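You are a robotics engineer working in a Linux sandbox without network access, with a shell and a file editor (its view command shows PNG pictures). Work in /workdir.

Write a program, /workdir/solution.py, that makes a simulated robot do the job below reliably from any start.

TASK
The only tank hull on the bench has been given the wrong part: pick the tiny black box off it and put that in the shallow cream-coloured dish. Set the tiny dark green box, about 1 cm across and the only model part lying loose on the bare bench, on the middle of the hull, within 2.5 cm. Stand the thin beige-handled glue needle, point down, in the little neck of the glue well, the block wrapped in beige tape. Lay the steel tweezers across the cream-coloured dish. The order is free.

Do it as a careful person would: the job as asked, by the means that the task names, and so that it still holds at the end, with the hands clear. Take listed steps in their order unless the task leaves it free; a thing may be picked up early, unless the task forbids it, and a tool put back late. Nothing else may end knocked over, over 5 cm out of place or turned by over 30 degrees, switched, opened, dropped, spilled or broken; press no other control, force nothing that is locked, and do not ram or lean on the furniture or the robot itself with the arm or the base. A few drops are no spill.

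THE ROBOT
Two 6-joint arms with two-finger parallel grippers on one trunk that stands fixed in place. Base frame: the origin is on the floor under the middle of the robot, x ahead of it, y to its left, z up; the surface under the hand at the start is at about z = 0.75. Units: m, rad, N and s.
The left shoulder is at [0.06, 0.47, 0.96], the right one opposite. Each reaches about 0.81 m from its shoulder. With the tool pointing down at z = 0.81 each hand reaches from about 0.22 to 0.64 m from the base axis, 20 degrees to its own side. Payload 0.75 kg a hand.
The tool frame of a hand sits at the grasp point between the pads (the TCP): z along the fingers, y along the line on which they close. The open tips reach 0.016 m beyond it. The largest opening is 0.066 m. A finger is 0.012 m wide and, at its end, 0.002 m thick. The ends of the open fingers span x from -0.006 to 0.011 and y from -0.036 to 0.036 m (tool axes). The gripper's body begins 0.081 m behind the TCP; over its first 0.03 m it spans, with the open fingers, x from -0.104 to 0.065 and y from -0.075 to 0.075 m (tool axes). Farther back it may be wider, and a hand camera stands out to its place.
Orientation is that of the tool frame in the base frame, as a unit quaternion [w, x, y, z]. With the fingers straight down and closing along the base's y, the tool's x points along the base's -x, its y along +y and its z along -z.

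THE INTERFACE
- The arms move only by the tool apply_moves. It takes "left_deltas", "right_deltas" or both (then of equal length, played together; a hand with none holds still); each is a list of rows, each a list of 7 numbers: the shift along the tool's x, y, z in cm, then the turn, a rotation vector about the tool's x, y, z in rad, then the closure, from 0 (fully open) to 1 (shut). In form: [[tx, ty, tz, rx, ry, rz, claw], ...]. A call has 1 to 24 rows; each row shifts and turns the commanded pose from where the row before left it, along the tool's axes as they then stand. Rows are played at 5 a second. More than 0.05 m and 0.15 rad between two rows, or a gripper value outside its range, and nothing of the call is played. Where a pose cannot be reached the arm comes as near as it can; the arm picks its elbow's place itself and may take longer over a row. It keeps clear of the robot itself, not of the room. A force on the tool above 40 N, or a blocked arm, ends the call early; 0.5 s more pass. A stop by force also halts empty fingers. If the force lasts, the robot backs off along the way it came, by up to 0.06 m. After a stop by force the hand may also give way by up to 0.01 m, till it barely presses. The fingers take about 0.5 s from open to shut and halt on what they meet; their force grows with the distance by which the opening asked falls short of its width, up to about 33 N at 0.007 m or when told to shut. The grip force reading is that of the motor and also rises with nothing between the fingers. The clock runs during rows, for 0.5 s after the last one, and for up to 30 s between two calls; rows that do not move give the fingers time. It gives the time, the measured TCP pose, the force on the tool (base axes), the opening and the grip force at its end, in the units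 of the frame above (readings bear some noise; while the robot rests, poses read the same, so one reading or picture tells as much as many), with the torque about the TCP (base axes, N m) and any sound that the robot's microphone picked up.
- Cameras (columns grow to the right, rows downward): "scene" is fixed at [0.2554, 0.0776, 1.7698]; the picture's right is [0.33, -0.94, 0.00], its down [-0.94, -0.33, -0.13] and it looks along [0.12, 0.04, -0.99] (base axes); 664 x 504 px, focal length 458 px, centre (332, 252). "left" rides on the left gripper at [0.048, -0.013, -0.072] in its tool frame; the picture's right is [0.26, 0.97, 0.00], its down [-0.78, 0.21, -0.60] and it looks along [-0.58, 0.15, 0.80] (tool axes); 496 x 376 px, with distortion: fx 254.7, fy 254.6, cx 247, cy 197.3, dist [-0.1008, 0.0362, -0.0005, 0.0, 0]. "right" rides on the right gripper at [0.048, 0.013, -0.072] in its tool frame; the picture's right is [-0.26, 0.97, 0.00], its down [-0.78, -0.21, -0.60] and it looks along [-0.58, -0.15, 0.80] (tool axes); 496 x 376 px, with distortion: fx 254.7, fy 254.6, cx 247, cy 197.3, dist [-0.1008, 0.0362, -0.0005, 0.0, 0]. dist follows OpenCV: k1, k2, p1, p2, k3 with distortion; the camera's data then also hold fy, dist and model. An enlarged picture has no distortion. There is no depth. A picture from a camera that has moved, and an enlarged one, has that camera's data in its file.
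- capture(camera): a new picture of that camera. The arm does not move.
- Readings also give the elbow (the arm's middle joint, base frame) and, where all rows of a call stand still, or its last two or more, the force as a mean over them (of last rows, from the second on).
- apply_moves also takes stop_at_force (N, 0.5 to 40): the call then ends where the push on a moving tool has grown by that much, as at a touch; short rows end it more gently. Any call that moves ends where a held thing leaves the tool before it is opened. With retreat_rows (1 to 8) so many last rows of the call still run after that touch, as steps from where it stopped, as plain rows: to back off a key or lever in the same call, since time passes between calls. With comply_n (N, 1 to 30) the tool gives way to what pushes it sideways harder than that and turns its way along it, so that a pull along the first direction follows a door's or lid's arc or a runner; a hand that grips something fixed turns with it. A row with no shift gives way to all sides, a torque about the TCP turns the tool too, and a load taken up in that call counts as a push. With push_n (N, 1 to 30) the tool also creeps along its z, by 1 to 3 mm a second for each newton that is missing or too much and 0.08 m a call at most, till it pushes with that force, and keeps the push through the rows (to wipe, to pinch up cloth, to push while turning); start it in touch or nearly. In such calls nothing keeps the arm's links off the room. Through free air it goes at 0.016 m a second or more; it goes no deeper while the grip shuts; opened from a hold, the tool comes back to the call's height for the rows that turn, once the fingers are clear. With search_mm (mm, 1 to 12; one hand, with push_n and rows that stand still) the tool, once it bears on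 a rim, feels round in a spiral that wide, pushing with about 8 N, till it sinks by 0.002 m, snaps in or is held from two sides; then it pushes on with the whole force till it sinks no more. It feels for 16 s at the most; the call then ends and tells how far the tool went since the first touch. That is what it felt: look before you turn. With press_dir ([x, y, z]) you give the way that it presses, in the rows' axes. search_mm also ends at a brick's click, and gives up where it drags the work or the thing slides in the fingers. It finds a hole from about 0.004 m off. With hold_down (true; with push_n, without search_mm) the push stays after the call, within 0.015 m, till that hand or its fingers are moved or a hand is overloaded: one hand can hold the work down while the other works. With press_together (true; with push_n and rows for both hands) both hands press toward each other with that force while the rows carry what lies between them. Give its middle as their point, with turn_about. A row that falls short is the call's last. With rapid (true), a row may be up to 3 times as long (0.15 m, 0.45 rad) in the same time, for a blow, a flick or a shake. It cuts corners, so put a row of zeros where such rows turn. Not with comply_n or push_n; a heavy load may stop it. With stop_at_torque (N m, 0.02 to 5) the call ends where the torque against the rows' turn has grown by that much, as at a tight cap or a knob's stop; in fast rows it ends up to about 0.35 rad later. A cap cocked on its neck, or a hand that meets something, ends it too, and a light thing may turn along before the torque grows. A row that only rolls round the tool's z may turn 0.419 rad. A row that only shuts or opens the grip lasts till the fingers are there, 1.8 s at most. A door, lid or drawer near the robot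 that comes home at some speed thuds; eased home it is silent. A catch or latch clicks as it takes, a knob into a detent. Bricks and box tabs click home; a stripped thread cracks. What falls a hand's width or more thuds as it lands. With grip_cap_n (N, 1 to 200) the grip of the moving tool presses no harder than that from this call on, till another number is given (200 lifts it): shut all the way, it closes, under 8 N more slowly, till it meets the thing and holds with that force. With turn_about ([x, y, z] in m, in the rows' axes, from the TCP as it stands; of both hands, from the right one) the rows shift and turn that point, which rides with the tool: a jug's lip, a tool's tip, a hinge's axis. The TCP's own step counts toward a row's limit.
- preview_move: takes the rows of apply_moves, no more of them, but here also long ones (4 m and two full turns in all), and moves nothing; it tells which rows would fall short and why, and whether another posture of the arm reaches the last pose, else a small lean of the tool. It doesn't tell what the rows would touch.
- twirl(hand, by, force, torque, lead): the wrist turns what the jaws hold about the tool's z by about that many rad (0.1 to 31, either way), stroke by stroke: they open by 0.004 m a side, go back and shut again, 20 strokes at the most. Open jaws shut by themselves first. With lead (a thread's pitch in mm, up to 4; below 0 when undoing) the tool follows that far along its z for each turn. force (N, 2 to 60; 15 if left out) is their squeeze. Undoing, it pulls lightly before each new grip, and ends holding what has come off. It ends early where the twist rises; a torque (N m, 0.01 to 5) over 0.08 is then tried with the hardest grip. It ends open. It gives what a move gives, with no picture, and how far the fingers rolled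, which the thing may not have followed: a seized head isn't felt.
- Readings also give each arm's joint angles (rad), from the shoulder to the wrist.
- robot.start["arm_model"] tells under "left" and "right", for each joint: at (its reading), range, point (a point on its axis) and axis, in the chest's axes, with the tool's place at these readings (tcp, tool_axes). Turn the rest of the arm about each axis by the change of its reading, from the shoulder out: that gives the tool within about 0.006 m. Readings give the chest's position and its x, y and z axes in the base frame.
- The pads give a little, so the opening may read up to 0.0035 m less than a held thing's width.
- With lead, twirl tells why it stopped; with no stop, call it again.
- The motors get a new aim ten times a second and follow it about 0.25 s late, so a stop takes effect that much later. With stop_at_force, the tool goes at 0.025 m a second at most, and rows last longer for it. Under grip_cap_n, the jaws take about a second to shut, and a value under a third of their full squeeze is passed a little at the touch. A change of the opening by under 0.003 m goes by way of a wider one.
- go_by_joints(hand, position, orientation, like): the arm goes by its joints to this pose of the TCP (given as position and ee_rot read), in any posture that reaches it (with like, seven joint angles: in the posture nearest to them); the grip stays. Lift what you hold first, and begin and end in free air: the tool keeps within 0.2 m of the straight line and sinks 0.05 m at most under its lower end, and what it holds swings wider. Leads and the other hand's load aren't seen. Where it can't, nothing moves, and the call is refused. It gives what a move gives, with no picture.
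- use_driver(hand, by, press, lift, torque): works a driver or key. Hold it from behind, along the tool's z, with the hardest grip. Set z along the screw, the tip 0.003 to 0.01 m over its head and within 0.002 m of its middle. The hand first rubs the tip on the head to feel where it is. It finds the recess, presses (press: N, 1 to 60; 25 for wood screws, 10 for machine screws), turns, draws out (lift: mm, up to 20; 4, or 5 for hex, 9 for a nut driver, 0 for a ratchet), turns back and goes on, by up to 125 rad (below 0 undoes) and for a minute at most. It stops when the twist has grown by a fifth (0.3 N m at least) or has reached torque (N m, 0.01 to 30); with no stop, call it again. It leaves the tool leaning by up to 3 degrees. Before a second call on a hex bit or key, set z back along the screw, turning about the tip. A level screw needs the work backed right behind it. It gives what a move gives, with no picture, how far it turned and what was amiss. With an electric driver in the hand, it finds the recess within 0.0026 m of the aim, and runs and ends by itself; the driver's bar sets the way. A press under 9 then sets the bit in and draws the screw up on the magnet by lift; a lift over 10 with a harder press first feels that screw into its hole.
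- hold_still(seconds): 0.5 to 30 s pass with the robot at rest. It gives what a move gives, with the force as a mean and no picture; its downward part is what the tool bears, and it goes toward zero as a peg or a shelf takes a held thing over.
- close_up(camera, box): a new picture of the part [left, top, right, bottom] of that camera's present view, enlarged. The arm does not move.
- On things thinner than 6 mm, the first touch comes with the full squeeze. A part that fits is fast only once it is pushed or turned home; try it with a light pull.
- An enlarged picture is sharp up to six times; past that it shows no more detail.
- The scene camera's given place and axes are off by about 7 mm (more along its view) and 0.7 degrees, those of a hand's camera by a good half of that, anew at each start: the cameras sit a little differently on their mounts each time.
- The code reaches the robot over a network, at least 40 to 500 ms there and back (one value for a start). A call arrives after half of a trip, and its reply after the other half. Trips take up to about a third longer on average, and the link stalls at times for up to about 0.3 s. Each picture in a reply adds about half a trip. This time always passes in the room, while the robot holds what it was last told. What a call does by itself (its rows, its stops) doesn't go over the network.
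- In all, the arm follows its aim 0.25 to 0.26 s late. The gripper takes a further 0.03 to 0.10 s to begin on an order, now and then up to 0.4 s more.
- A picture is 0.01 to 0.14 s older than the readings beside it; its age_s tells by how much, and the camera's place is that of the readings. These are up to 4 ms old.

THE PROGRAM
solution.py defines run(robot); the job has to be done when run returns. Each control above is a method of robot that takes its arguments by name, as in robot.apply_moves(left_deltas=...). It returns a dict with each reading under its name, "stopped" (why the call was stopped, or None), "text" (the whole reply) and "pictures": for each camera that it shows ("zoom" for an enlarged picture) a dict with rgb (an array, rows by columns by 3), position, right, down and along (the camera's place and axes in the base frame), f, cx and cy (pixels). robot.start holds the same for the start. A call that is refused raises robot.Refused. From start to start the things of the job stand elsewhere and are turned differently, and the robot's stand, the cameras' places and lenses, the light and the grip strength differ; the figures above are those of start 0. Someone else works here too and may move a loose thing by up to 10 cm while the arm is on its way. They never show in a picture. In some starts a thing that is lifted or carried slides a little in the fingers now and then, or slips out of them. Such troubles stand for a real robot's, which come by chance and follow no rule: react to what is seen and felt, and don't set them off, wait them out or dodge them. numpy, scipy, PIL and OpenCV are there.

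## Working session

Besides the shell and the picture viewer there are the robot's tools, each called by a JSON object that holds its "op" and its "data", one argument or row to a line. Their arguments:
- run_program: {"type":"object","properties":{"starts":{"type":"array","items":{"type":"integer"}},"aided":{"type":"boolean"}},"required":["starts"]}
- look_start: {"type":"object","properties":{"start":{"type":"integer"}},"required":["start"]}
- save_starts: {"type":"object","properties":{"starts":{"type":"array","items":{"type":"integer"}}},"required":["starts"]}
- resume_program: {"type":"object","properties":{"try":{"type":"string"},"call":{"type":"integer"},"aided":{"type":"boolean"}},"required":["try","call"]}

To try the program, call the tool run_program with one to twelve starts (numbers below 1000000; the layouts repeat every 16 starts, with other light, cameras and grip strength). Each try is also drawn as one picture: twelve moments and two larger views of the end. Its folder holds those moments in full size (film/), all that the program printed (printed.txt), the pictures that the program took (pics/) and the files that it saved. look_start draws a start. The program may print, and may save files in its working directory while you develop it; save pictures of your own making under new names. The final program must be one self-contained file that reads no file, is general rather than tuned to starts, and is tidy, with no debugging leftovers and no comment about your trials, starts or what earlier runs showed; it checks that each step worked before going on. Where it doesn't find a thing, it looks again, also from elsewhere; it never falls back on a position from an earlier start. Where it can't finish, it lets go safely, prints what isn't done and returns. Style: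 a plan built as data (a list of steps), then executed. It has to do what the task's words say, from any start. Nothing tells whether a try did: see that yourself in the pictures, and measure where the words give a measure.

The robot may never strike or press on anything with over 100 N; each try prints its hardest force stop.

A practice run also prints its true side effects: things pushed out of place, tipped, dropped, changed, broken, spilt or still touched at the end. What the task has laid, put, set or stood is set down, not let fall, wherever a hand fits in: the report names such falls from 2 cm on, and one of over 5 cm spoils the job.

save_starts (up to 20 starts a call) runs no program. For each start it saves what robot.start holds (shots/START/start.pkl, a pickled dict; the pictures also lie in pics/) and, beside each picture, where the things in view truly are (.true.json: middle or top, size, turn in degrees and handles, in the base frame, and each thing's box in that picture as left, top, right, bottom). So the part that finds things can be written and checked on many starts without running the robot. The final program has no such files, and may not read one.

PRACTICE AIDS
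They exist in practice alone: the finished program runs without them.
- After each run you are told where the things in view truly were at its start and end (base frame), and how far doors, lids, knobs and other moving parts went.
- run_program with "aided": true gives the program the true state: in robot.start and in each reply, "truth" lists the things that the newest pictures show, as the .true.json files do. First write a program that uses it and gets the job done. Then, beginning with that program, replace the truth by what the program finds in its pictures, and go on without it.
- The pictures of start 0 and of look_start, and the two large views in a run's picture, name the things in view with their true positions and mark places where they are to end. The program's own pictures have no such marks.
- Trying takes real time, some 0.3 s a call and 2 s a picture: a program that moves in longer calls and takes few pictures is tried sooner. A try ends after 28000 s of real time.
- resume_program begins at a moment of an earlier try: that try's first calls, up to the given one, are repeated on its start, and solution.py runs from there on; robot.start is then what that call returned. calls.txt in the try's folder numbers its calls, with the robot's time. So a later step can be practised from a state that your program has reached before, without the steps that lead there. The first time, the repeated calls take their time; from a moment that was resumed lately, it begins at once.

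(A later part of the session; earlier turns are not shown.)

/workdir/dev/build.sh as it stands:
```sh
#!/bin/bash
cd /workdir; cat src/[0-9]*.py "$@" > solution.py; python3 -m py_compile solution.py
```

{"op": "resume_program", "data": {
  "try": "039_start206",
  "call": 218
}}

```text
start 206: the program ran to its end; ended at 745 s after 208 calls; force stops 0; side effects: none; picture: runs/042_start206/film.png
truly, at the start (base frame, m): glue needle middle [0.32, 0.136, 0.752], turned 0.0 degrees; taped glue well middle [0.327, 0.0, 0.769], turned -90.0 degrees; stowage box middle [0.43, 0.17, 0.765], turned -90.0 degrees; dish flaps top [0.46, 0.342, 0.751], turned -82.0 degrees; stowage box middle [0.419, 0.271, 0.751], turned -68.0 degrees; glue-stained reject hull middle [0.43, 0.17, 0.759], turned 0.0 degrees; steel tweezers middle [0.66, 0.236, 0.754], turned 167.0 degrees; taped flap dish middle [0.46, 0.342, 0.756], turned -82.0 degrees; lid middle [0.474, -0.002, 0.868], turned 70.0 degrees; black dipping cap middle [0.274, 0.023, 0.754], turned -90.0 degrees; lid middle [0.5, 0.05, 0.878], turned -134.0 degrees; hook dish middle [0.261, -0.063, 0.757], turned -90.0 degrees; glue bottle middle [0.474, -0.002, 0.811], turned 70.0 degrees; hatch cover middle [0.395, -0.06, 0.752], turned -50.0 degrees; wheel dish middle [0.407, -0.079, 0.757], turned -90.0 degrees; spare wheel middle [0.423, -0.055, 0.753], turned -90.0 degrees
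truly, at the end (base frame, m): glue needle middle [0.33, 0.005, 0.788], turned -155.0 degrees; taped glue well middle [0.327, 0.0, 0.769], turned -90.0 degrees; stowage box middle [0.453, 0.324, 0.753], turned 166.0 degrees; dish flaps top [0.464, 0.346, 0.751], turned -82.0 degrees; stowage box middle [0.425, 0.171, 0.765], turned -90.0 degrees; glue-stained reject hull middle [0.428, 0.168, 0.759], turned 0.0 degrees; steel tweezers middle [0.463, 0.351, 0.766], turned -164.0 degrees; taped flap dish middle [0.464, 0.346, 0.756], turned -82.0 degrees; counting scale middle [0.31, -0.68, 0.759], turned -87.0 degrees; reject bin middle [0.555, -0.47, 0.813], turned -90.0 degrees; counting scale tare button middle [0.227, -0.739, 0.769], slid to -0.0 (shut 0.0, open 0.002); hatch dish middle [0.286, -0.221, 0.757], turned -90.0 degrees; masking tape middle [0.605, -0.32, 0.762], turned -90.0 degrees
truly, parts that move: counting scale tare button slides from 0 (shut) to 2 (open) mm: -0 at the start, -0 to -0 on the way, -0 at the end; dial turns from 0 (shut) to 355 (open) degrees: 0 at the start, 0 to 0 on the way, 0 at the end; tweezer arm turns from 0 (shut) to 6 (open) degrees: -0 at the start, -0 to 6.1 on the way, -0 at the end
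Trouble: the needle lay awkwardly; now for a new grip
Trouble: the needle lay awkwardly; now for a new grip
Trouble: the needle lay awkwardly; now for a new grip
Trouble? no; placed [True, True, np.True_, np.True_]
```

```bash
cd /workdir; grep -v "see hull\|see dish\|see well\|see black\|see green\|see tweez" runs/042_start206/full.txt | cut -c1-170; ls runs/042_start206/pics | grep "scene.png\|left.png" | tr '\n' ' '
```

```text
-- call 2
  see needle None
== needle 1 384.7
  see needle ([0.3674, 0.1508, 0.752], 88, 0.93, False)
  see needle ([0.3682, 0.151, 0.752], 88, 0.89, False)
  axes [268. -20.   0.] [15, 0, 0] 2.37
  axes [ 88. -30.   0.] [15, 0, -4] 4.03
  axes [ 88. -10.   0.] [15, 0, 5] 0.89
  axes [ 88. -10.   0.] [15, 0, 13] 0.27
  slide [-0.026  0.015  0.   ]
  touch [0.8, 0.7, 0.6] 0.7 [0.1 0.8] [2.6, -0.5, 14.3]
  skim [0.4] [0.8, -0.8, 4.8]
  gap 0.0099 0.0 [-1.   0.9  2. ] [ 0.2 -0.3 -0.2]
  skim [0.2] [1.8, -0.6, 5.7]
  gap 0.0065 0.1 [-0.9  0.6  1.7] [-1.5  0.3 -0.1]
  skim [0.1] [-0.5, 0.8, 6.2]
  gap 0.0032 0.0 [-2.3  0.9  1.6] [-0.3 -0.1 -0. ]
  skim [0.1] [-3.3, 2.5, 6.9]
  lean -0.1 12.3
  gap 0.0 22.7 [-2.5  0.8  1.5] [ 0.8 -0.4  0.1]
Trouble: the needle lay awkwardly; now for a new grip
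-- call 49
  see needle ([0.3651, 0.1552, 0.752], 88, 0.84, False)
== needle 2 473.4
  see needle ([0.3652, 0.1547, 0.752], 88, 0.92, False)
  axes [268.   0.  24.] [10, 0, -3] 4.49
  axes [268.   0.  24.] [10, 0, -3] 4.43
  axes [268. -20.   0.] [15, 0, -4] 3.82
  axes [268.   0.  24.] [10, 0, -4] 4.61
  axes [268.   0.  24.] [10, 0, -4] 4.63
  axes [ 88. -20.   0.] [15, 0, -1] 2.56
  axes [ 88. -10.   0.] [15, 0, 9] 0.59
  axes [88.  0.  0.] [15, 0, 13] 0.11
  slide [-0.026  0.015  0.   ]
  touch [0.5, 0.5, 0.5] 0.5 [ 0.1 -0.1] [-2.7, 2.6, 12.8]
  skim [1.1, 0.8, 0.1] [-8.9, 6.3, 6.0]
  gap 0.0105 0.0 [ 0.1 -0.4  0.6] [ 0.9 -0.5 -0.1]
  skim [0.0] [-4.9, 3.9, 4.5]
  gap 0.0075 0.3 [ 1.  -0.9  0.5] [ 1.2 -0.8 -0.2]
  skim [-0.2] [-0.1, 0.1, 6.1]
  gap 0.0037 0.1 [ 2.2 -1.7  0.3] [-0.3  0.   0.1]
  skim [-0.1] [-6.8, 5.4, 2.6]
  lean -0.1 5.1
  gap 0.0002 18.8 [ 2.1 -1.7  0.3] [ 1.  -0.3  0.4]
Trouble: the needle lay awkwardly; now for a new grip
-- call 91
  see needle ([0.3646, 0.1556, 0.752], 81, 0.87, False)
== needle 3 554.0
  axes [261. -22.  24.] [10, 0, -1] 3.52
  see needle ([0.3646, 0.1551, 0.752], 82, 0.92, False)
  axes [262. -22.  24.] [10, 0, -1] 3.53
  axes [262.   0.  24.] [10, 0, -1] 3.68
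  axes [262.   0.  24.] [10, 0, 0] 3.3
  axes [262.   0.  24.] [10, 0, 1] 2.92
  axes [262.   0.  24.] [10, 0, -3] 4.44
  axes [262.   0.  24.] [10, 0, -4] 4.56
  axes [ 82. -10.   0.] [15, 0, -1] 2.46
  axes [ 82. -10.   0.] [15, 0, 9] 0.57
  axes [82.  0.  0.] [15, 0, 13] 0.11
  slide [-0.021  0.021  0.   ]
  touch [0.7, 0.6, 0.6] 0.6 [ 1.1 -1.8] [-4.4, 4.4, 10.8]
  skim [0.7, 0.4] [-0.8, -0.3, 4.8]
  gap 0.0102 0.4 [-1.6  1.3  1. ] [-0.2  0.4 -0.7]
  skim [-0.3] [-4.5, 4.5, 3.5]
  gap 0.0073 0.0 [-1.8  1.8  0.3] [ 0.5 -0.1  0. ]
  skim [-0.3] [-2.2, 0.5, 6.3]
  gap 0.0025 0.6 [-1.4  1.7  0.3] [-0.  0. -0.]
  skim [-0.3] [-4.0, 4.0, 4.0]
  lean 0.0 6.4
  gap 0.0003 28.1 [-1.4  1.7  0.3] [ 0.3 -0.3  0.1]
Trouble: the needle lay awkwardly; now for a new grip
-- call 131
  see needle ([0.3419, 0.1769, 0.752], 83, 0.88, False)
== needle 4 630.6
  axes [263. -22.   0.] [15, 0, 11] 0.26
  axes [263. -22.   0.] [15, 0, 11] 0.26
  see needle ([0.342, 0.178, 0.752], 83, 0.96, False)
  axes [263. -22.   0.] [15, 0, 11] 0.26
  axes [263. -22.   0.] [15, 0, 11] 0.26
  touch [1.1, 1.1, 1.0] 1.1 [ 0.4 -1.2] [-11.6, 17.3, 9.1]
  skim [1.9, 0.9, 0.9, -0.1] [-7.8, 9.4, 3.9]
  gap 0.0102 0.2 [ 0.5 -0.2  2.9] [ 0.3 -0.3 -0. ]
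  skim [-0.1] [-8.0, 12.1, 5.3]
  gap 0.0053 0.1 [ 0.8 -0.5  2.9] [ 0.4 -0.3  0.1]
  skim [0.0] [-7.8, 11.2, 5.1]
  lean -0.0 6.8
  gap 0.0031 12.7 [ 1.3 -0.9  3. ] [ 0.4 -0.4 -0. ]
  gap 0.003 11.7
  axes [-45.  68.   0.] [30, 0, 14] 0.01
  axes [-45.  68.   0.] [30, 0, 19] 0.01
  axes [-45.  68.   0.] [30, 0, 24] 0.02
  axes [-45.  68.   0.] [30, 0, 14] 0.01
  axes [-45.  68.   0.] [30, 0, 19] 0.01
  axes [-45.  68.   0.] [30, 0, 24] 0.02
  side 50 [ 1.  -1.9  0. ] 0.74 0.93
  side 115 [2.2 0.4 0. ] 0.88 1.0
  needle [0.5 0.2 0.4] [ 0.007 -0.006  1.   ] 0.2
  side 115 [2.1 0.6 0. ] 0.87 0.96
  side 50 [ 1.3 -1.4  0. ] 0.78 0.91
  needle [ 0.4 -0.1  0.4] [-0.028 -0.003 -1.   ] 0.0
  tip [-1.2  0.  -8.6]
  side 50 [ 1.4 -1.5  0. ] 0.81 0.99
  side 115 [2.1 0.4 0. ] 0.86 0.89
  needle [ 7.2 -1.2 -0.6] [ 0.19  -0.168  0.967] 0.4
-- call 194
  see needle None
Trouble? no; placed [True, True, np.True_, np.True_]
real s 363 cpu 83 {'go_by_joints': 5, 'capture': 11, 'close_up': 33, 'apply_moves': 238} 208
256_scene.png 270_left.png 274_left.png 307_scene.png 320_left.png 351_scene.png 364_left.png 393_scene.png 406_left.png 462_scene.png 
```

```bash
cd /workdir && ls && ls src && wc -l src/*.py && cat dev/res.sh && cat dev/final.py
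```

```text
__pycache__
dev
pics
runs
shots
solution.py
src
start0
v
00_head.py
10_arm.py
15_room.py
20_camera.py
30_sheet.py
35_find.py
36_things.py
40_calib.py
50_job.py
55_locate.py
60_steps.py
70_run.py
   62 src/00_head.py
  275 src/10_arm.py
   96 src/15_room.py
  105 src/20_camera.py
   73 src/30_sheet.py
   67 src/35_find.py
  194 src/36_things.py
  108 src/40_calib.py
  181 src/50_job.py
   91 src/55_locate.py
  532 src/60_steps.py
   66 src/70_run.py
 1850 total
#!/bin/bash
# dev/res.sh RUN CALL : build a solution that goes on from a saved state
cd /workdir; echo "STATE = '$(base64 -w0 runs/$1/state_$2.pkl)'" > /tmp/state.py; dev/build.sh dev/dbg.py /tmp/state.py
import glob, re
text = "".join(open(f).read() for f in sorted(glob.glob('/workdir/src/[0-9]*.py')))
lines = [l for l in text.split('\n') if 'DEBUG' not in l]
text = '\n'.join(lines).rstrip('\n') + '\n'
open('/workdir/solution.py', 'w').write(text)
compile(text, 'solution.py', 'exec')
```

```bash
cd /workdir && cat src/60_steps.py
```

```text
# ---------------------------------------------------------------- picking up and setting down

SQUEEZE = 12.0
HOVER = 0.025
PRESS = 0.0015
Way = collections.namedtuple("Way", "cost facing pitch roll gap ahead")


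def ways(facings, pitches, rolls, gaps, liked=0.0, shifts=(0.0,)):
    """Ways to hold the hand, from (cost, facing) pairs and from pitches and rolls in degrees.

    A narrower opening than the first, or a shift along the thing, is for tight places and costs more.
    """
    choices = itertools.product(facings, np.radians(pitches), np.radians(rolls), gaps, shifts)
    return [Way(cost + abs(pitch - liked) + 1.5 * abs(roll) + 0.6 * (gap < gaps[0]) + 0.5 * bool(ahead),
                facing, pitch, roll, gap, ahead) for (cost, facing), pitch, roll, gap, ahead in choices]


def choose_pose(job, point, options, *without, offset=np.zeros(3), least=-0.002):
    """The cheapest and roomiest of these ways to bring the tool's `offset` to a point; failed grips cost more."""
    chosen = Thing(cost=np.inf)
    for way in sorted(options):
        if way.cost >= chosen.cost:
            break
        R = tool_axes(way.facing, way.pitch, way.roll)
        p = point + way.ahead * heading(way.facing) - R @ offset
        if job.arm.wrist(p, R) is None:
            continue
        room = job.room(p, R, way.gap, *without)
        failures = sum(apart(p, grip.at) < 0.002 and abs(R - grip.R).max() < 0.1 for grip in job.grips)
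        cost = way.cost + 80 * max(0.0, 0.013 - room) + 300 * max(0.0, 0.003 - room) + 0.3 * failures
        if room < least or cost >= chosen.cost:
            continue
        q = job.arm.posture(p, R)
        if q is not None and job.arm.posture(p + HOVER * UP, R) is not None:
            cost += 2 * max(0.0, 1.05 - q[2]) + 0.05 * abs(q[5])
            if cost < chosen.cost:
                chosen = Thing(at=p, R=R, way=way, cost=cost)
                DEBUG and setattr(chosen, 'room', room)
    if chosen.cost == np.inf:
        raise Trouble(f"there is no room for the hand at {np.round(point, 3)}")
    DEBUG and print('  axes', np.degrees(chosen.way[1:4]).round(), [round(v * 1e3) for v in (*chosen.way[4:], chosen.room)], round(chosen.cost, 2))
    return chosen


def any_facing(step):
    return [(0.0, facing) for facing in np.radians(np.arange(-165, 120, step))]


def fingers_drop(arm, R):
    """How far the lower fingertip hangs below the middle of the two."""
    return -(finger_points(arm.opening) @ R.T)[:, 2].min()


def bear_on(arm, point, R, firmly):
    """Lower the fingertips until they bear lightly on the surface here; `firmly` doubts a stop that comes early."""
    aim = point + fingers_drop(arm, R) * UP
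    arm.move(aim, R, stride=0.003, touching=True)
    DEBUG and (log := [round(float(arm.height() - aim[2]) * 1e3, 1)])
    stalls = 0
    for _ in range(9):
        height = arm.height()
        arm.push(-PRESS * UP)
        DEBUG and log.append(round(float(arm.height() - aim[2]) * 1e3, 1))
        stalls = stalls + 1 if arm.height() > height - PRESS / 3 else 0
        if stalls > firmly * np.clip((arm.height() - aim[2] + 0.0005) // 0.0008, 0, 3):
            break
    if stalls > 1:
        arm.push((stalls - 1) * PRESS * UP)
    DEBUG and print('  touch', log, round(float(arm.height() - aim[2]) * 1e3, 1), ((arm.true_pose()[0] - aim)[:2] * 1e3).round(1), arm.reply['left_force'])


def touch_down(arm, point, R, firmly):
    for _ in range(3):
        arm.move(point + (fingers_drop(arm, R) + 0.006) * UP, R, within=0.0014, stride=0.008)
        bear_on(arm, point, R, firmly)
        if apart(arm.true_pose()[0], point) < 0.0035:
            break


def skim(arm, level, R):
    """Lower the fingertips to just over this level, so that they can close without rubbing; whether they got there."""
    stalls = 0
    DEBUG and (log := [])
    for _ in range(16):
        height = arm.height()
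        left = height - fingers_drop(arm, R) - level
        DEBUG and log.append(round(float(left) * 1e3, 1))
        if left < 0.0006 or stalls > 4:
            break
        arm.push(-np.clip(0.6 * left, 0.0006, PRESS) * UP)
        stalls = stalls + 1 if arm.height() > height - 0.0002 else 0
    DEBUG and print('  skim', log, arm.reply['left_force'])
    return left < 0.0018


def lean_on(arm):
    """Press lightly on the surface, so that the fingertips cannot ride over what they grip."""
    for _ in range(3):
        height = arm.height()
        arm.push(-0.0012 * UP)
        DEBUG and print('  lean', round((arm.height() - height) * 1e3, 1), arm.reply['left_force'][2])
        if arm.height() > height - 0.0005:
            break


def lift(job, height):
    p, R = job.arm.true_pose()
    job.arm.move(p + height * UP, R, stride=0.008)
    job.check_hold()


def touch(job, name, pose):
    job.arm.grip(pose.way.gap)
    job.go(pose.at + HOVER * UP, pose.R, name, margin=0.006)
    job.grips.append(pose)
    touch_down(job.arm, pose.at, pose.R, firmly=True)


def close_on(job, name, pose, gaps):
    """Feel for the surface and close just above it, by way of these openings."""
    arm = job.arm
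    touch(job, name, pose)
    drop = fingers_drop(arm, pose.R)
    level = arm.height() - drop
    arm.move(at_height(pose.at, level + drop + 0.015), pose.R, stride=0.005)
    arm.move(at_height(pose.at, level + drop + 0.007), pose.R, within=0.0012, stride=0.005)
    arm.move(at_height(pose.at, level + drop + 0.001), pose.R, stride=0.003, touching=True)
    for gap in [gap for gap in gaps if gap < pose.way.gap]:
        if not skim(arm, level, pose.R):
            arm.grip(arm.opening + 0.008)
            raise Trouble(f"the fingers do not get down beside the {name}")
        if gap == gaps[-1]:
            lean_on(arm)
        DEBUG and (before := arm.true_pose()[0])
        arm.grip(gap, grip_cap_n=SQUEEZE)
        DEBUG and print('  gap', arm.opening, arm.squeeze, ((before - pose.at) * 1e3).round(1), ((arm.true_pose()[0] - before) * 1e3).round(1))


def grasp(job, name, pose, gaps, points):
    """Close on a thing and lift it; `points` outline it."""
    close_on(job, name, pose, gaps)
    in_hand = (points - pose.way.ahead * heading(pose.way.facing)) @ pose.R
    job.held = Thing(name=name, pitch=pose.way.pitch, points=in_hand)
    job.handled.add(name)
    del job.seen[name]
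    job.check_hold()
    lift(job, HOVER)
    job.grips.pop()
    DEBUG and print('  gap', job.arm.opening, job.arm.squeeze)


def free_slides(job, name, pose, points, directions, longest):
    """The shifts over the bench, within reach, for which both the hand and these points of a thing have room."""
    def room(slide):
        return np.array([job.room(pose.at + slide, pose.R, 0.012, name), clearance(points + slide, job.blocks(name))])

    def free(slide):
        return (room(slide) > needed).all() and job.arm.posture(pose.at + slide, pose.R) is not None

    needed = np.minimum(room(0.0) - 0.001, (0.0, 0.008))
    lengths = np.arange(0.01, longest, 0.01)[:, None]
    return [slide for direction in directions for slide in itertools.takewhile(free, lengths * heading(direction))]


def drag(job, name, pose, gaps, slide):
    """Pinch a thing, or with no `gaps` set the fingertips down behind it, and slide it to a better place."""
    arm = job.arm
    DEBUG and print('  slide', slide.round(3))
    if gaps:
        close_on(job, name, pose, gaps)
    else:
        touch(job, name, pose)
    arm.move(arm.true_pose()[0] + slide + (0.002 if gaps else -0.002) * UP, pose.R, stride=0.006, touching=True)
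    arm.grip(0.012)
    lift(job, HOVER)
    raise Trouble(f"the {name} lay awkwardly; now for a new grip")


def set_down(job, pose, wider):
    job.go(pose.at + HOVER * UP, pose.R, margin=0.006)
    touch_down(job.arm, pose.at, pose.R, firmly=False)
    job.check_hold()
    job.held = None
    job.arm.grip(job.arm.opening + wider)
    lift(job, HOVER)
    job.arm.grip(FULL_GAP)


def set_aside(job, facings):
    """Lay what is held on the nearest part of the bench that is bare enough for it."""
    sheet = sheet_of(job.map, BENCH, 0.004)
    bare = sheet.seen & (sheet.smooth(sheet.light, 0.004) > -0.3) & (abs(sheet.yellow) < 0.15)
    space = cv2.distanceTransform(bare.astype(np.uint8), cv2.DIST_L2, 5) * sheet.grid.step
    needed = 0.025 + np.linalg.norm(job.load(), axis=1).max(initial=0.02)
    here = job.arm.true_pose()[0]
    for spot in sorted(sheet.grid.points()[::4, ::4][space[::4, ::4] > needed], key=lambda spot: apart(spot, here)):
        try:
            pose = choose_pose(job, spot, ways(facings, [np.degrees(job.held.pitch)], [0], [0.03]))
        except Trouble:
            continue
        return set_down(job, pose, 0.02)
    raise Trouble(f"there is no bare place for the {job.held.name}")


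def steady(job, name, aim, radius):
    """Look at a thing from near by, and again from its new place if it has moved; `aim` tells how to view it."""
    for _ in range(4):
        before = job.seen[name]
        thing = job.update(name, job.view(*aim(before), skip=2 * job.misses[name]), before.at, radius)
        if thing is None:
            job.misses[name] += 1
            # The larger things are unmistakable from above, so there the latest survey may do.
            if job.misses[name] > 2 and name in ("hull", "dish", "tweezers"):
                return before
            raise Trouble(f"a close look does not show the {name}")
        if apart(thing.at, before.at) < 0.02:
            job.misses[name] = 0
            return thing
    raise Trouble(f"each look shows the {name} elsewhere")


# ---------------------------------------------------------------- the boxes

def pick_box(job, name):
    gaps = 0.017, 0.0105, 0.007, 0.0018
    leans, shifts = (0, 10, -10, 20, -20), (0.0, 0.003, -0.003)

    def pose_for(box):
        along = [(0.0, box.angle), (0.0, box.angle + np.pi)]
        across = [(0.8, facing + np.pi / 2) for _, facing in along]
        askew = [(1.0, facing + skew) for _, facing in along for skew in (-0.4, 0.4)]
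        options = ways(along, leans, leans, gaps[:2], shifts=shifts)
        options += ways(across + askew, leans, leans, gaps[:1], shifts=shifts)
        return choose_pose(job, box.at, options, *["hull"] * int(box.at[2] == DECK))

    job.arm.grip(FULL_GAP)
    box = steady(job, name, lambda box: (box.at, pose_for(box).R, 0.125, 0.35, 0.02), 0.04)
    grasp(job, name, pose_for(box), gaps, np.zeros((1, 3)))


def put_box(job, name, holder, spot, facings):
    def pose_for(thing):
        pitches = np.degrees(job.held.pitch) + np.arange(-32, 33, 8)
        return choose_pose(job, spot(thing), ways(facings(thing), pitches, (0, 8, -8), [0.012], job.held.pitch), holder)

    from_above = job.seen[holder]
    thing = steady(job, holder, lambda thing: (thing.at, pose_for(thing).R, 0.135, 0.25, 0.05), 0.17)
    if holder == "dish" and apart(thing.at, from_above.at) < 0.004:
        thing = from_above
    set_down(job, pose_for(thing), 0.007)
    box = job.update(name, job.arm.examine(spot(thing), 0.02), spot(thing), 0.03)
    if not (box and box.placed):
        raise Trouble(f"the {name} is not seen on the {holder}")


def put_in_dish(job, name):
    put_box(job, name, "dish", lambda dish: dish.spot, lambda dish: any_facing(30))


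def put_on_hull(job, name):
    put_box(job, name, "hull", lambda hull: hull.at,
            lambda hull: [(0.0, hull.angle + side * np.pi / 2) for side in (-1, 1)])


# ---------------------------------------------------------------- the tweezers

TWEEZERS_GAPS = 0.024, 0.015, 0.008


def tweezers_points(angle, shift=0.0):
    """Points along tweezers that lie at this angle, measured from the spot `shift` beyond their middle."""
    return (np.linspace(-TWEEZERS_HALF, TWEEZERS_HALF, 9) - shift)[:, None] * heading(angle)


def tweezers_pose(job, tweezers, most_skew, skew_cost=1.0, shift=0.0):
    """The hand rather comes askew, so that the jaws turn the tweezers, than leaning far to one side."""
    point = at_height(tweezers.at + shift * heading(tweezers.angle), tweezers.level)
    pitches, rolls, ends = np.arange(-40, 41, 5), (0, 5, -5, 10, -10), (tweezers.angle, tweezers.angle + np.pi)
    shifts = (0.0,) if shift else (0.0, 0.02, -0.02)
    options = ways([(0.0, end) for end in ends], pitches, rolls, TWEEZERS_GAPS[:2], shifts=shifts)
    options += ways([(3.0, end) for end in ends], pitches, np.r_[-40:-14:5, 15:41:5], TWEEZERS_GAPS[:2], shifts=shifts)
    for skew in np.radians([side * angle for angle in (15, 30, 45, 55, 62) for side in (1, -1) if angle <= most_skew]):
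        swept = np.concatenate([point + tweezers_points(tweezers.angle + part * skew, shift) for part in (0.5, 1.0)])
        if tweezers.level == BENCH and clearance(swept, job.blocks("tweezers")) > 0.008:
            gap = min(FULL_GAP, TWEEZERS_GAPS[0] + 0.03 * np.tan(abs(skew)))
            for roll in rolls:
                facings = [(skew_cost * abs(skew) * (1 + abs(roll) / 15), end + skew) for end in ends]
                options += ways(facings, pitches, [roll], [gap])
    pose = choose_pose(job, point, options, "tweezers", *["dish"] * int(tweezers.level == RIM))
    # A hand that leans far gets only the blades' upper edges and must not squeeze them hard.
    pose.gaps = 0.036, *TWEEZERS_GAPS, 0.0006 if abs(pose.way.roll) < 0.2 else 0.0022
    return pose


def awkward(job, tweezers):
    """Whether the tweezers lie on the bench where there is no grip of them, or far out with no good one."""
    if tweezers.level != BENCH:
        return False
    far = apart(tweezers.at, job.arm.chain.points[0]) > job.arm.chain.span + 0.055
    with contextlib.suppress(Trouble):
        return tweezers_pose(job, tweezers, 45).cost > 2.2 and far
    return True


def draw_nearer(job, name):
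    """Pinch the tweezers wherever the hand reaches them, or else rake them, and slide them toward the shoulder."""
    tweezers, choices = job.seen[name], []
    inward = bearing(job.arm.chain.points[0] - tweezers.at)
    along, across = heading(tweezers.angle), heading(tweezers.angle + np.pi / 2)
    across *= np.sign(across @ heading(inward))
    rakes = ways([(5.0, inward + np.pi + veer) for veer in np.radians(np.arange(-60, 61, 15))],
                 np.arange(16, 45, 4), np.arange(-32, 33, 8), [0.003])
    lying, veers = tweezers.at + tweezers_points(tweezers.angle), np.linspace(-0.8, 0.8, 7)

    def consider(pose, gaps, points, direction, cost):
        longest = 0.045 + apart(pose.at, tweezers.at) + 0.03 * (not gaps)
        slides = free_slides(job, name, pose, points, direction + veers, longest)
        slide = max(slides, key=heading(inward).dot, default=np.zeros(3))
        choices.append((pose.cost + cost + 200 * max(0.0, 0.025 - slide @ heading(inward)), pose, gaps, slide))

    for shift in (0.0, 0.012, -0.012, 0.025, -0.025, 0.04, -0.04, 0.052, -0.052):
        with contextlib.suppress(Trouble):
            pose = tweezers_pose(job, tweezers, 62, shift=shift)
            ahead = shift * np.sign(heading(pose.way.facing) @ along) + pose.way.ahead
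            consider(pose, pose.gaps, pose.at + tweezers_points(pose.way.facing, ahead), inward, 12 * abs(shift))
        for behind, cost in ((0.011, 0.0), (0.006, 2.0)):
            with contextlib.suppress(Trouble):
                point = at_height(tweezers.at, BENCH) + shift * along - behind * across
                pose = choose_pose(job, point, rakes, name, least=-0.006)
                consider(pose, (), lying, bearing(across), cost + 40 * abs(shift))
    if not choices:
        raise Trouble(f"the hand does not reach the {name}")
    drag(job, name, *min(choices, key=lambda choice: choice[0])[1:])


def pick_tweezers(job, name):
    job.arm.grip(FULL_GAP)
    from_above = job.seen[name]
    if awkward(job, from_above):
        draw_nearer(job, name)
    tweezers = steady(job, name, lambda t: (t.at, tweezers_pose(job, t, 45, 8.0).R, 0.19, 0.45, 0.075), 0.19)
    # Their ends show better from above than from near by.
    slide = (from_above.at - tweezers.at) @ heading(tweezers.angle) * heading(tweezers.angle)
    if apart(tweezers.at + slide, from_above.at) < 0.005 and np.linalg.norm(slide) < 0.025:
        tweezers.at = tweezers.at + slide
    pose = tweezers_pose(job, tweezers, 45)
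    grasp(job, name, pose, pose.gaps, tweezers_points(pose.way.facing))


def lay_tweezers(job, name):
    def pose_for(dish):
        options = ways(any_facing(15), [np.degrees(job.held.pitch)], (0, 8, -8, 16, -16), [0.024])
        return choose_pose(job, dish.at, options, "dish", offset=job.held.points.mean(0))

    dish = steady(job, "dish", lambda dish: (dish.at, pose_for(dish).R, 0.135, 0.25, 0.05), 0.17)
    set_down(job, pose_for(dish), 0.02)


# ---------------------------------------------------------------- the needle

SIDE_VIEWS = np.radians([50, 115, 65, 100])
NEEDLE_GAPS = 0.015, 0.0095, 0.006, 0.0008
HANDLE_GRIP, WELL_DEPTH = 0.002, 0.035


def needle_points(shoulder, along):
    """Points from the end of the needle's handle to its tip; the shoulder is where the wire begins."""
    return shoulder + np.linspace(-2 * HANDLE_HALF, WIRE, 12)[:, None] * along


def needle_pose(job, needle):
    """Grip the handle so that the wire runs forward from the fingers and can be swung to point down."""
    gaps, rolls, shifts = NEEDLE_GAPS[:2], np.arange(-24, 25, 8), (0.0, 0.006, -0.006)
    ready = ways([(0.0, needle.angle + np.pi)], np.arange(-30, -5, 4), rolls, gaps, np.radians(-20), shifts)
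    either_end = [(3.0, needle.angle), (3.0, needle.angle + np.pi)]
    anyhow = ways(either_end, np.arange(-30, 31, 10), rolls, gaps, shifts=shifts)
    return choose_pose(job, at_height(needle.at, BENCH) + HANDLE_GRIP * heading(needle.angle), ready + anyhow)


def hemmed_in(job, needle):
    """Whether the needle lies so near to something else that it cannot be gripped or lifted freely."""
    along = heading(needle.angle)
    with contextlib.suppress(Trouble):
        needle_pose(job, needle)
        return clearance(needle_points(needle.at + HANDLE_HALF * along, along), job.blocks()) < 0.003
    return True


def draw_clear(job, name):
    """Pinch the needle wherever the fingers have most room, by its wire if need be, and slide it into the open."""
    needle, choices = job.seen[name], []
    along = heading(needle.angle)
    points = needle_points(needle.at + HANDLE_HALF * along, along)
    options = ways([(0.0, needle.angle), (0.0, needle.angle + np.pi)], np.arange(-30, 31, 10), np.arange(-24, 25, 8),
                   NEEDLE_GAPS[:2])
    for shift in (0.0, -0.006, -0.012, 0.012, 0.024, 0.036, 0.046, 0.054):
        with contextlib.suppress(Trouble):
            pose = choose_pose(job, at_height(needle.at, BENCH) + shift * along, options, least=-0.004)
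            choices.append((pose.cost + 20 * abs(shift), pose))
    if not choices:
        raise Trouble(f"there is no room for the fingers beside the {name}")
    pose = min(choices, key=lambda choice: choice[0])[1]

    def merit(slide):
        return min(0.025, clearance(points + slide, job.blocks())) - 0.1 * np.linalg.norm(slide)

    slides = free_slides(job, name, pose, points, np.radians(np.arange(0, 360, 15)), 0.075)
    slide = max(slides, key=merit, default=np.zeros(3))
    if merit(slide) > merit(np.zeros(3)):
        drag(job, name, pose, (*NEEDLE_GAPS[:-1], 0.003, 0.0), slide)


def pick_needle(job, name):
    def aim(needle):
        R = tool_axes(needle.angle + np.pi) if hemmed_in(job, needle) else needle_pose(job, needle).R
        return needle.at + 0.02 * heading(needle.angle), R, 0.16, 0.3, 0.045

    job.arm.grip(FULL_GAP)
    needle = steady(job, name, aim, 0.14)
    if hemmed_in(job, needle):
        draw_clear(job, name)
    along = heading(needle.angle)
    grasp(job, name, needle_pose(job, needle), NEEDLE_GAPS, needle_points((HANDLE_HALF - HANDLE_GRIP) * along, along))


def sight_needle(job, shoulder, wire):
    """The needle's shoulder and direction over the well, from two side views by the other hand's camera."""
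    helper, neck, sightings = job.helper, job.seen["well"].at, []
    facing_now = bearing(helper.true_pose()[1][:, 2])
    for facing in [*sorted(SIDE_VIEWS[:2], key=lambda f: abs(f - facing_now)), *SIDE_VIEWS[2:]]:
        R = tool_axes(facing, np.radians(32))
        p = viewpoint(helper, neck + 0.025 * UP, R, 0.25, 0.3)
        if any(abs(facing - other.facing) < 0.5 for other in sightings) or helper.posture(p, R) is None:
            continue
        if np.linalg.norm(helper.true_pose()[0] - p) > 0.015:
            travel(helper, p, R, [TALL_THINGS])
        pictures = helper.examine((neck + shoulder) / 2, 0.022 + 0.4 * np.linalg.norm(shoulder - neck))
        seen = find_neck(pictures, neck, 0.03)
        if seen is None:
            DEBUG and print('  no neck')
            continue
        swing = turn(np.cross(unit(seen.at - pictures[0].p), unit(neck - pictures[0].p)))
        pictures = [camera.placed(camera.p, swing @ camera.R) for camera in pictures]
        sighting = find_upright_needle(pictures, shoulder, 0.025, wire)
        DEBUG and print('  side', round(np.degrees(facing)), ((seen.at - neck) * 1e3).round(1), round(seen.score, 2), sighting and round(sighting.score, 2))
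        if sighting:
            sighting.facing = facing
            sightings.append(sighting)
        if len(sightings) == 2:
            across = [np.eye(3) - np.outer(s.rays[0], s.rays[0]) for s in sightings]
            at = np.linalg.solve(sum(across), sum(a @ s.eye for a, s in zip(across, sightings)))
            direction = unit(np.cross(*(np.cross(*s.rays) for s in sightings)))
            DEBUG and print('  needle', ((at - shoulder) * 1e3).round(1), direction.round(3), round(np.linalg.norm(across[0] @ (at - sightings[0].eye)) * 1e3, 1))
            if np.linalg.norm(across[0] @ (at - sightings[0].eye)) < 0.002:
                return at, -np.sign(direction[2]) * direction
            sightings.pop(0)
    raise Trouble("the needle is not seen over the well")


def check_needle(job, wire):
    """See how the needle now sits in the fingers; returns how far its ends have moved there."""
    before = job.held.points
    p, R = job.arm.true_pose()
    shoulder, direction = sight_needle(job, p + R @ (before[-1] - WIRE * unit(before[-1] - before[0])), wire)
    job.held.points = needle_points((shoulder - p) @ R, direction @ R)
    return np.linalg.norm(job.held.points - before, axis=1).max()


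def upright_axes(job, neck):
    """The tool's axes that hang the needle straight down, and how deep it can go in with them."""
    along = job.held.points[-1] - job.held.points[0]
    upright, choices = np.arctan2(along[0], along[2]), []
    options = [Way(abs(facing + 0.8) / 4 + 8 * lean, facing, upright - lean, 0.0, 0.03, 0.0)
               for facing in np.radians(np.arange(-105, 16, 15)) for lean in (0.0, 0.08)]
    for slide in (0.004, 0.009, 0.014):
        with contextlib.suppress(Trouble):
            pose = choose_pose(job, neck - (WELL_DEPTH - slide) * UP, options, "well", offset=job.held.points[-1])
            choices.append((pose.cost + 60 * slide, WELL_DEPTH - slide, pose.R))
    if not choices or along[0] < 0:
        pointing = np.pi / 2 - np.pi * (along[0] > 0)
        set_aside(job, [(abs(turned), pointing + turned) for turned in (0.0, 0.4, -0.4, 0.8, -0.8)])
        raise Trouble("the needle needs a new grip")
    return min(choices, key=lambda choice: choice[0])[1:]


def swing_upright(job, R):
    """Turn the hand to these axes in stages, low over the place where it is, as far as there is room."""
    p, start = job.arm.true_pose()
    for part in (0.4, 1.0):
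        axes = turn(part * turn_vector(R @ start.T)) @ start
        lowest = (outline(job.arm, job.load()) @ axes.T)[:, 2].min()
        for spare in (0.015, 0.035):
            place = at_height(p, LOW_THINGS.top + spare - lowest)
            if job.room(place, axes, 0.004) > 0.01 and job.arm.posture(place, axes) is not None:
                job.go(place, axes)
                break


def stand_needle(job, name):
    arm, neck = job.arm, job.seen["well"].at

    def tip_at(height):
        return neck + height * UP - R @ job.held.points[-1]

    swing_upright(job, upright_axes(job, neck)[1])
    for _ in range(6):
        depth, R = upright_axes(job, neck)
        job.go(tip_at(0.016), R, margin=0.01)
        if check_needle(job, WIRE - 0.005) > 0.008:
            continue
        arm.move(tip_at(0.005), R, within=0.0012, stride=0.006)
        arm.move(tip_at(-0.01), R, stride=0.003)
        job.check_hold()
        check_needle(job, WIRE - 0.014)
        tip = arm.true_pose()[0] + arm.true_pose()[1] @ job.held.points[-1]
        DEBUG and print('  tip', ((tip - neck) * 1e3).round(1))
        if apart(tip, neck) < 0.0052 and tip[2] < NECK_TOP - 0.004:
            break
        lift(job, 0.025)
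    else:
        raise Trouble("the needle does not go into the neck")
    arm.move(tip_at(-depth), R, stride=0.004, touching=True)
    job.held = None
    needle = job.seen[name] = Thing(at=neck, standing=True, placed=False)
    arm.grip(0.012)
    arm.grip(0.035)
    arm.move(arm.true_pose()[0] - 0.04 * R[:, 2], R)
    shoulder, _ = sight_needle(job, neck + (WIRE - WELL_DEPTH) * UP, 0.006)
    needle.placed = apart(shoulder, neck) < 0.011 and 0 < shoulder[2] - NECK_TOP < 0.025
```

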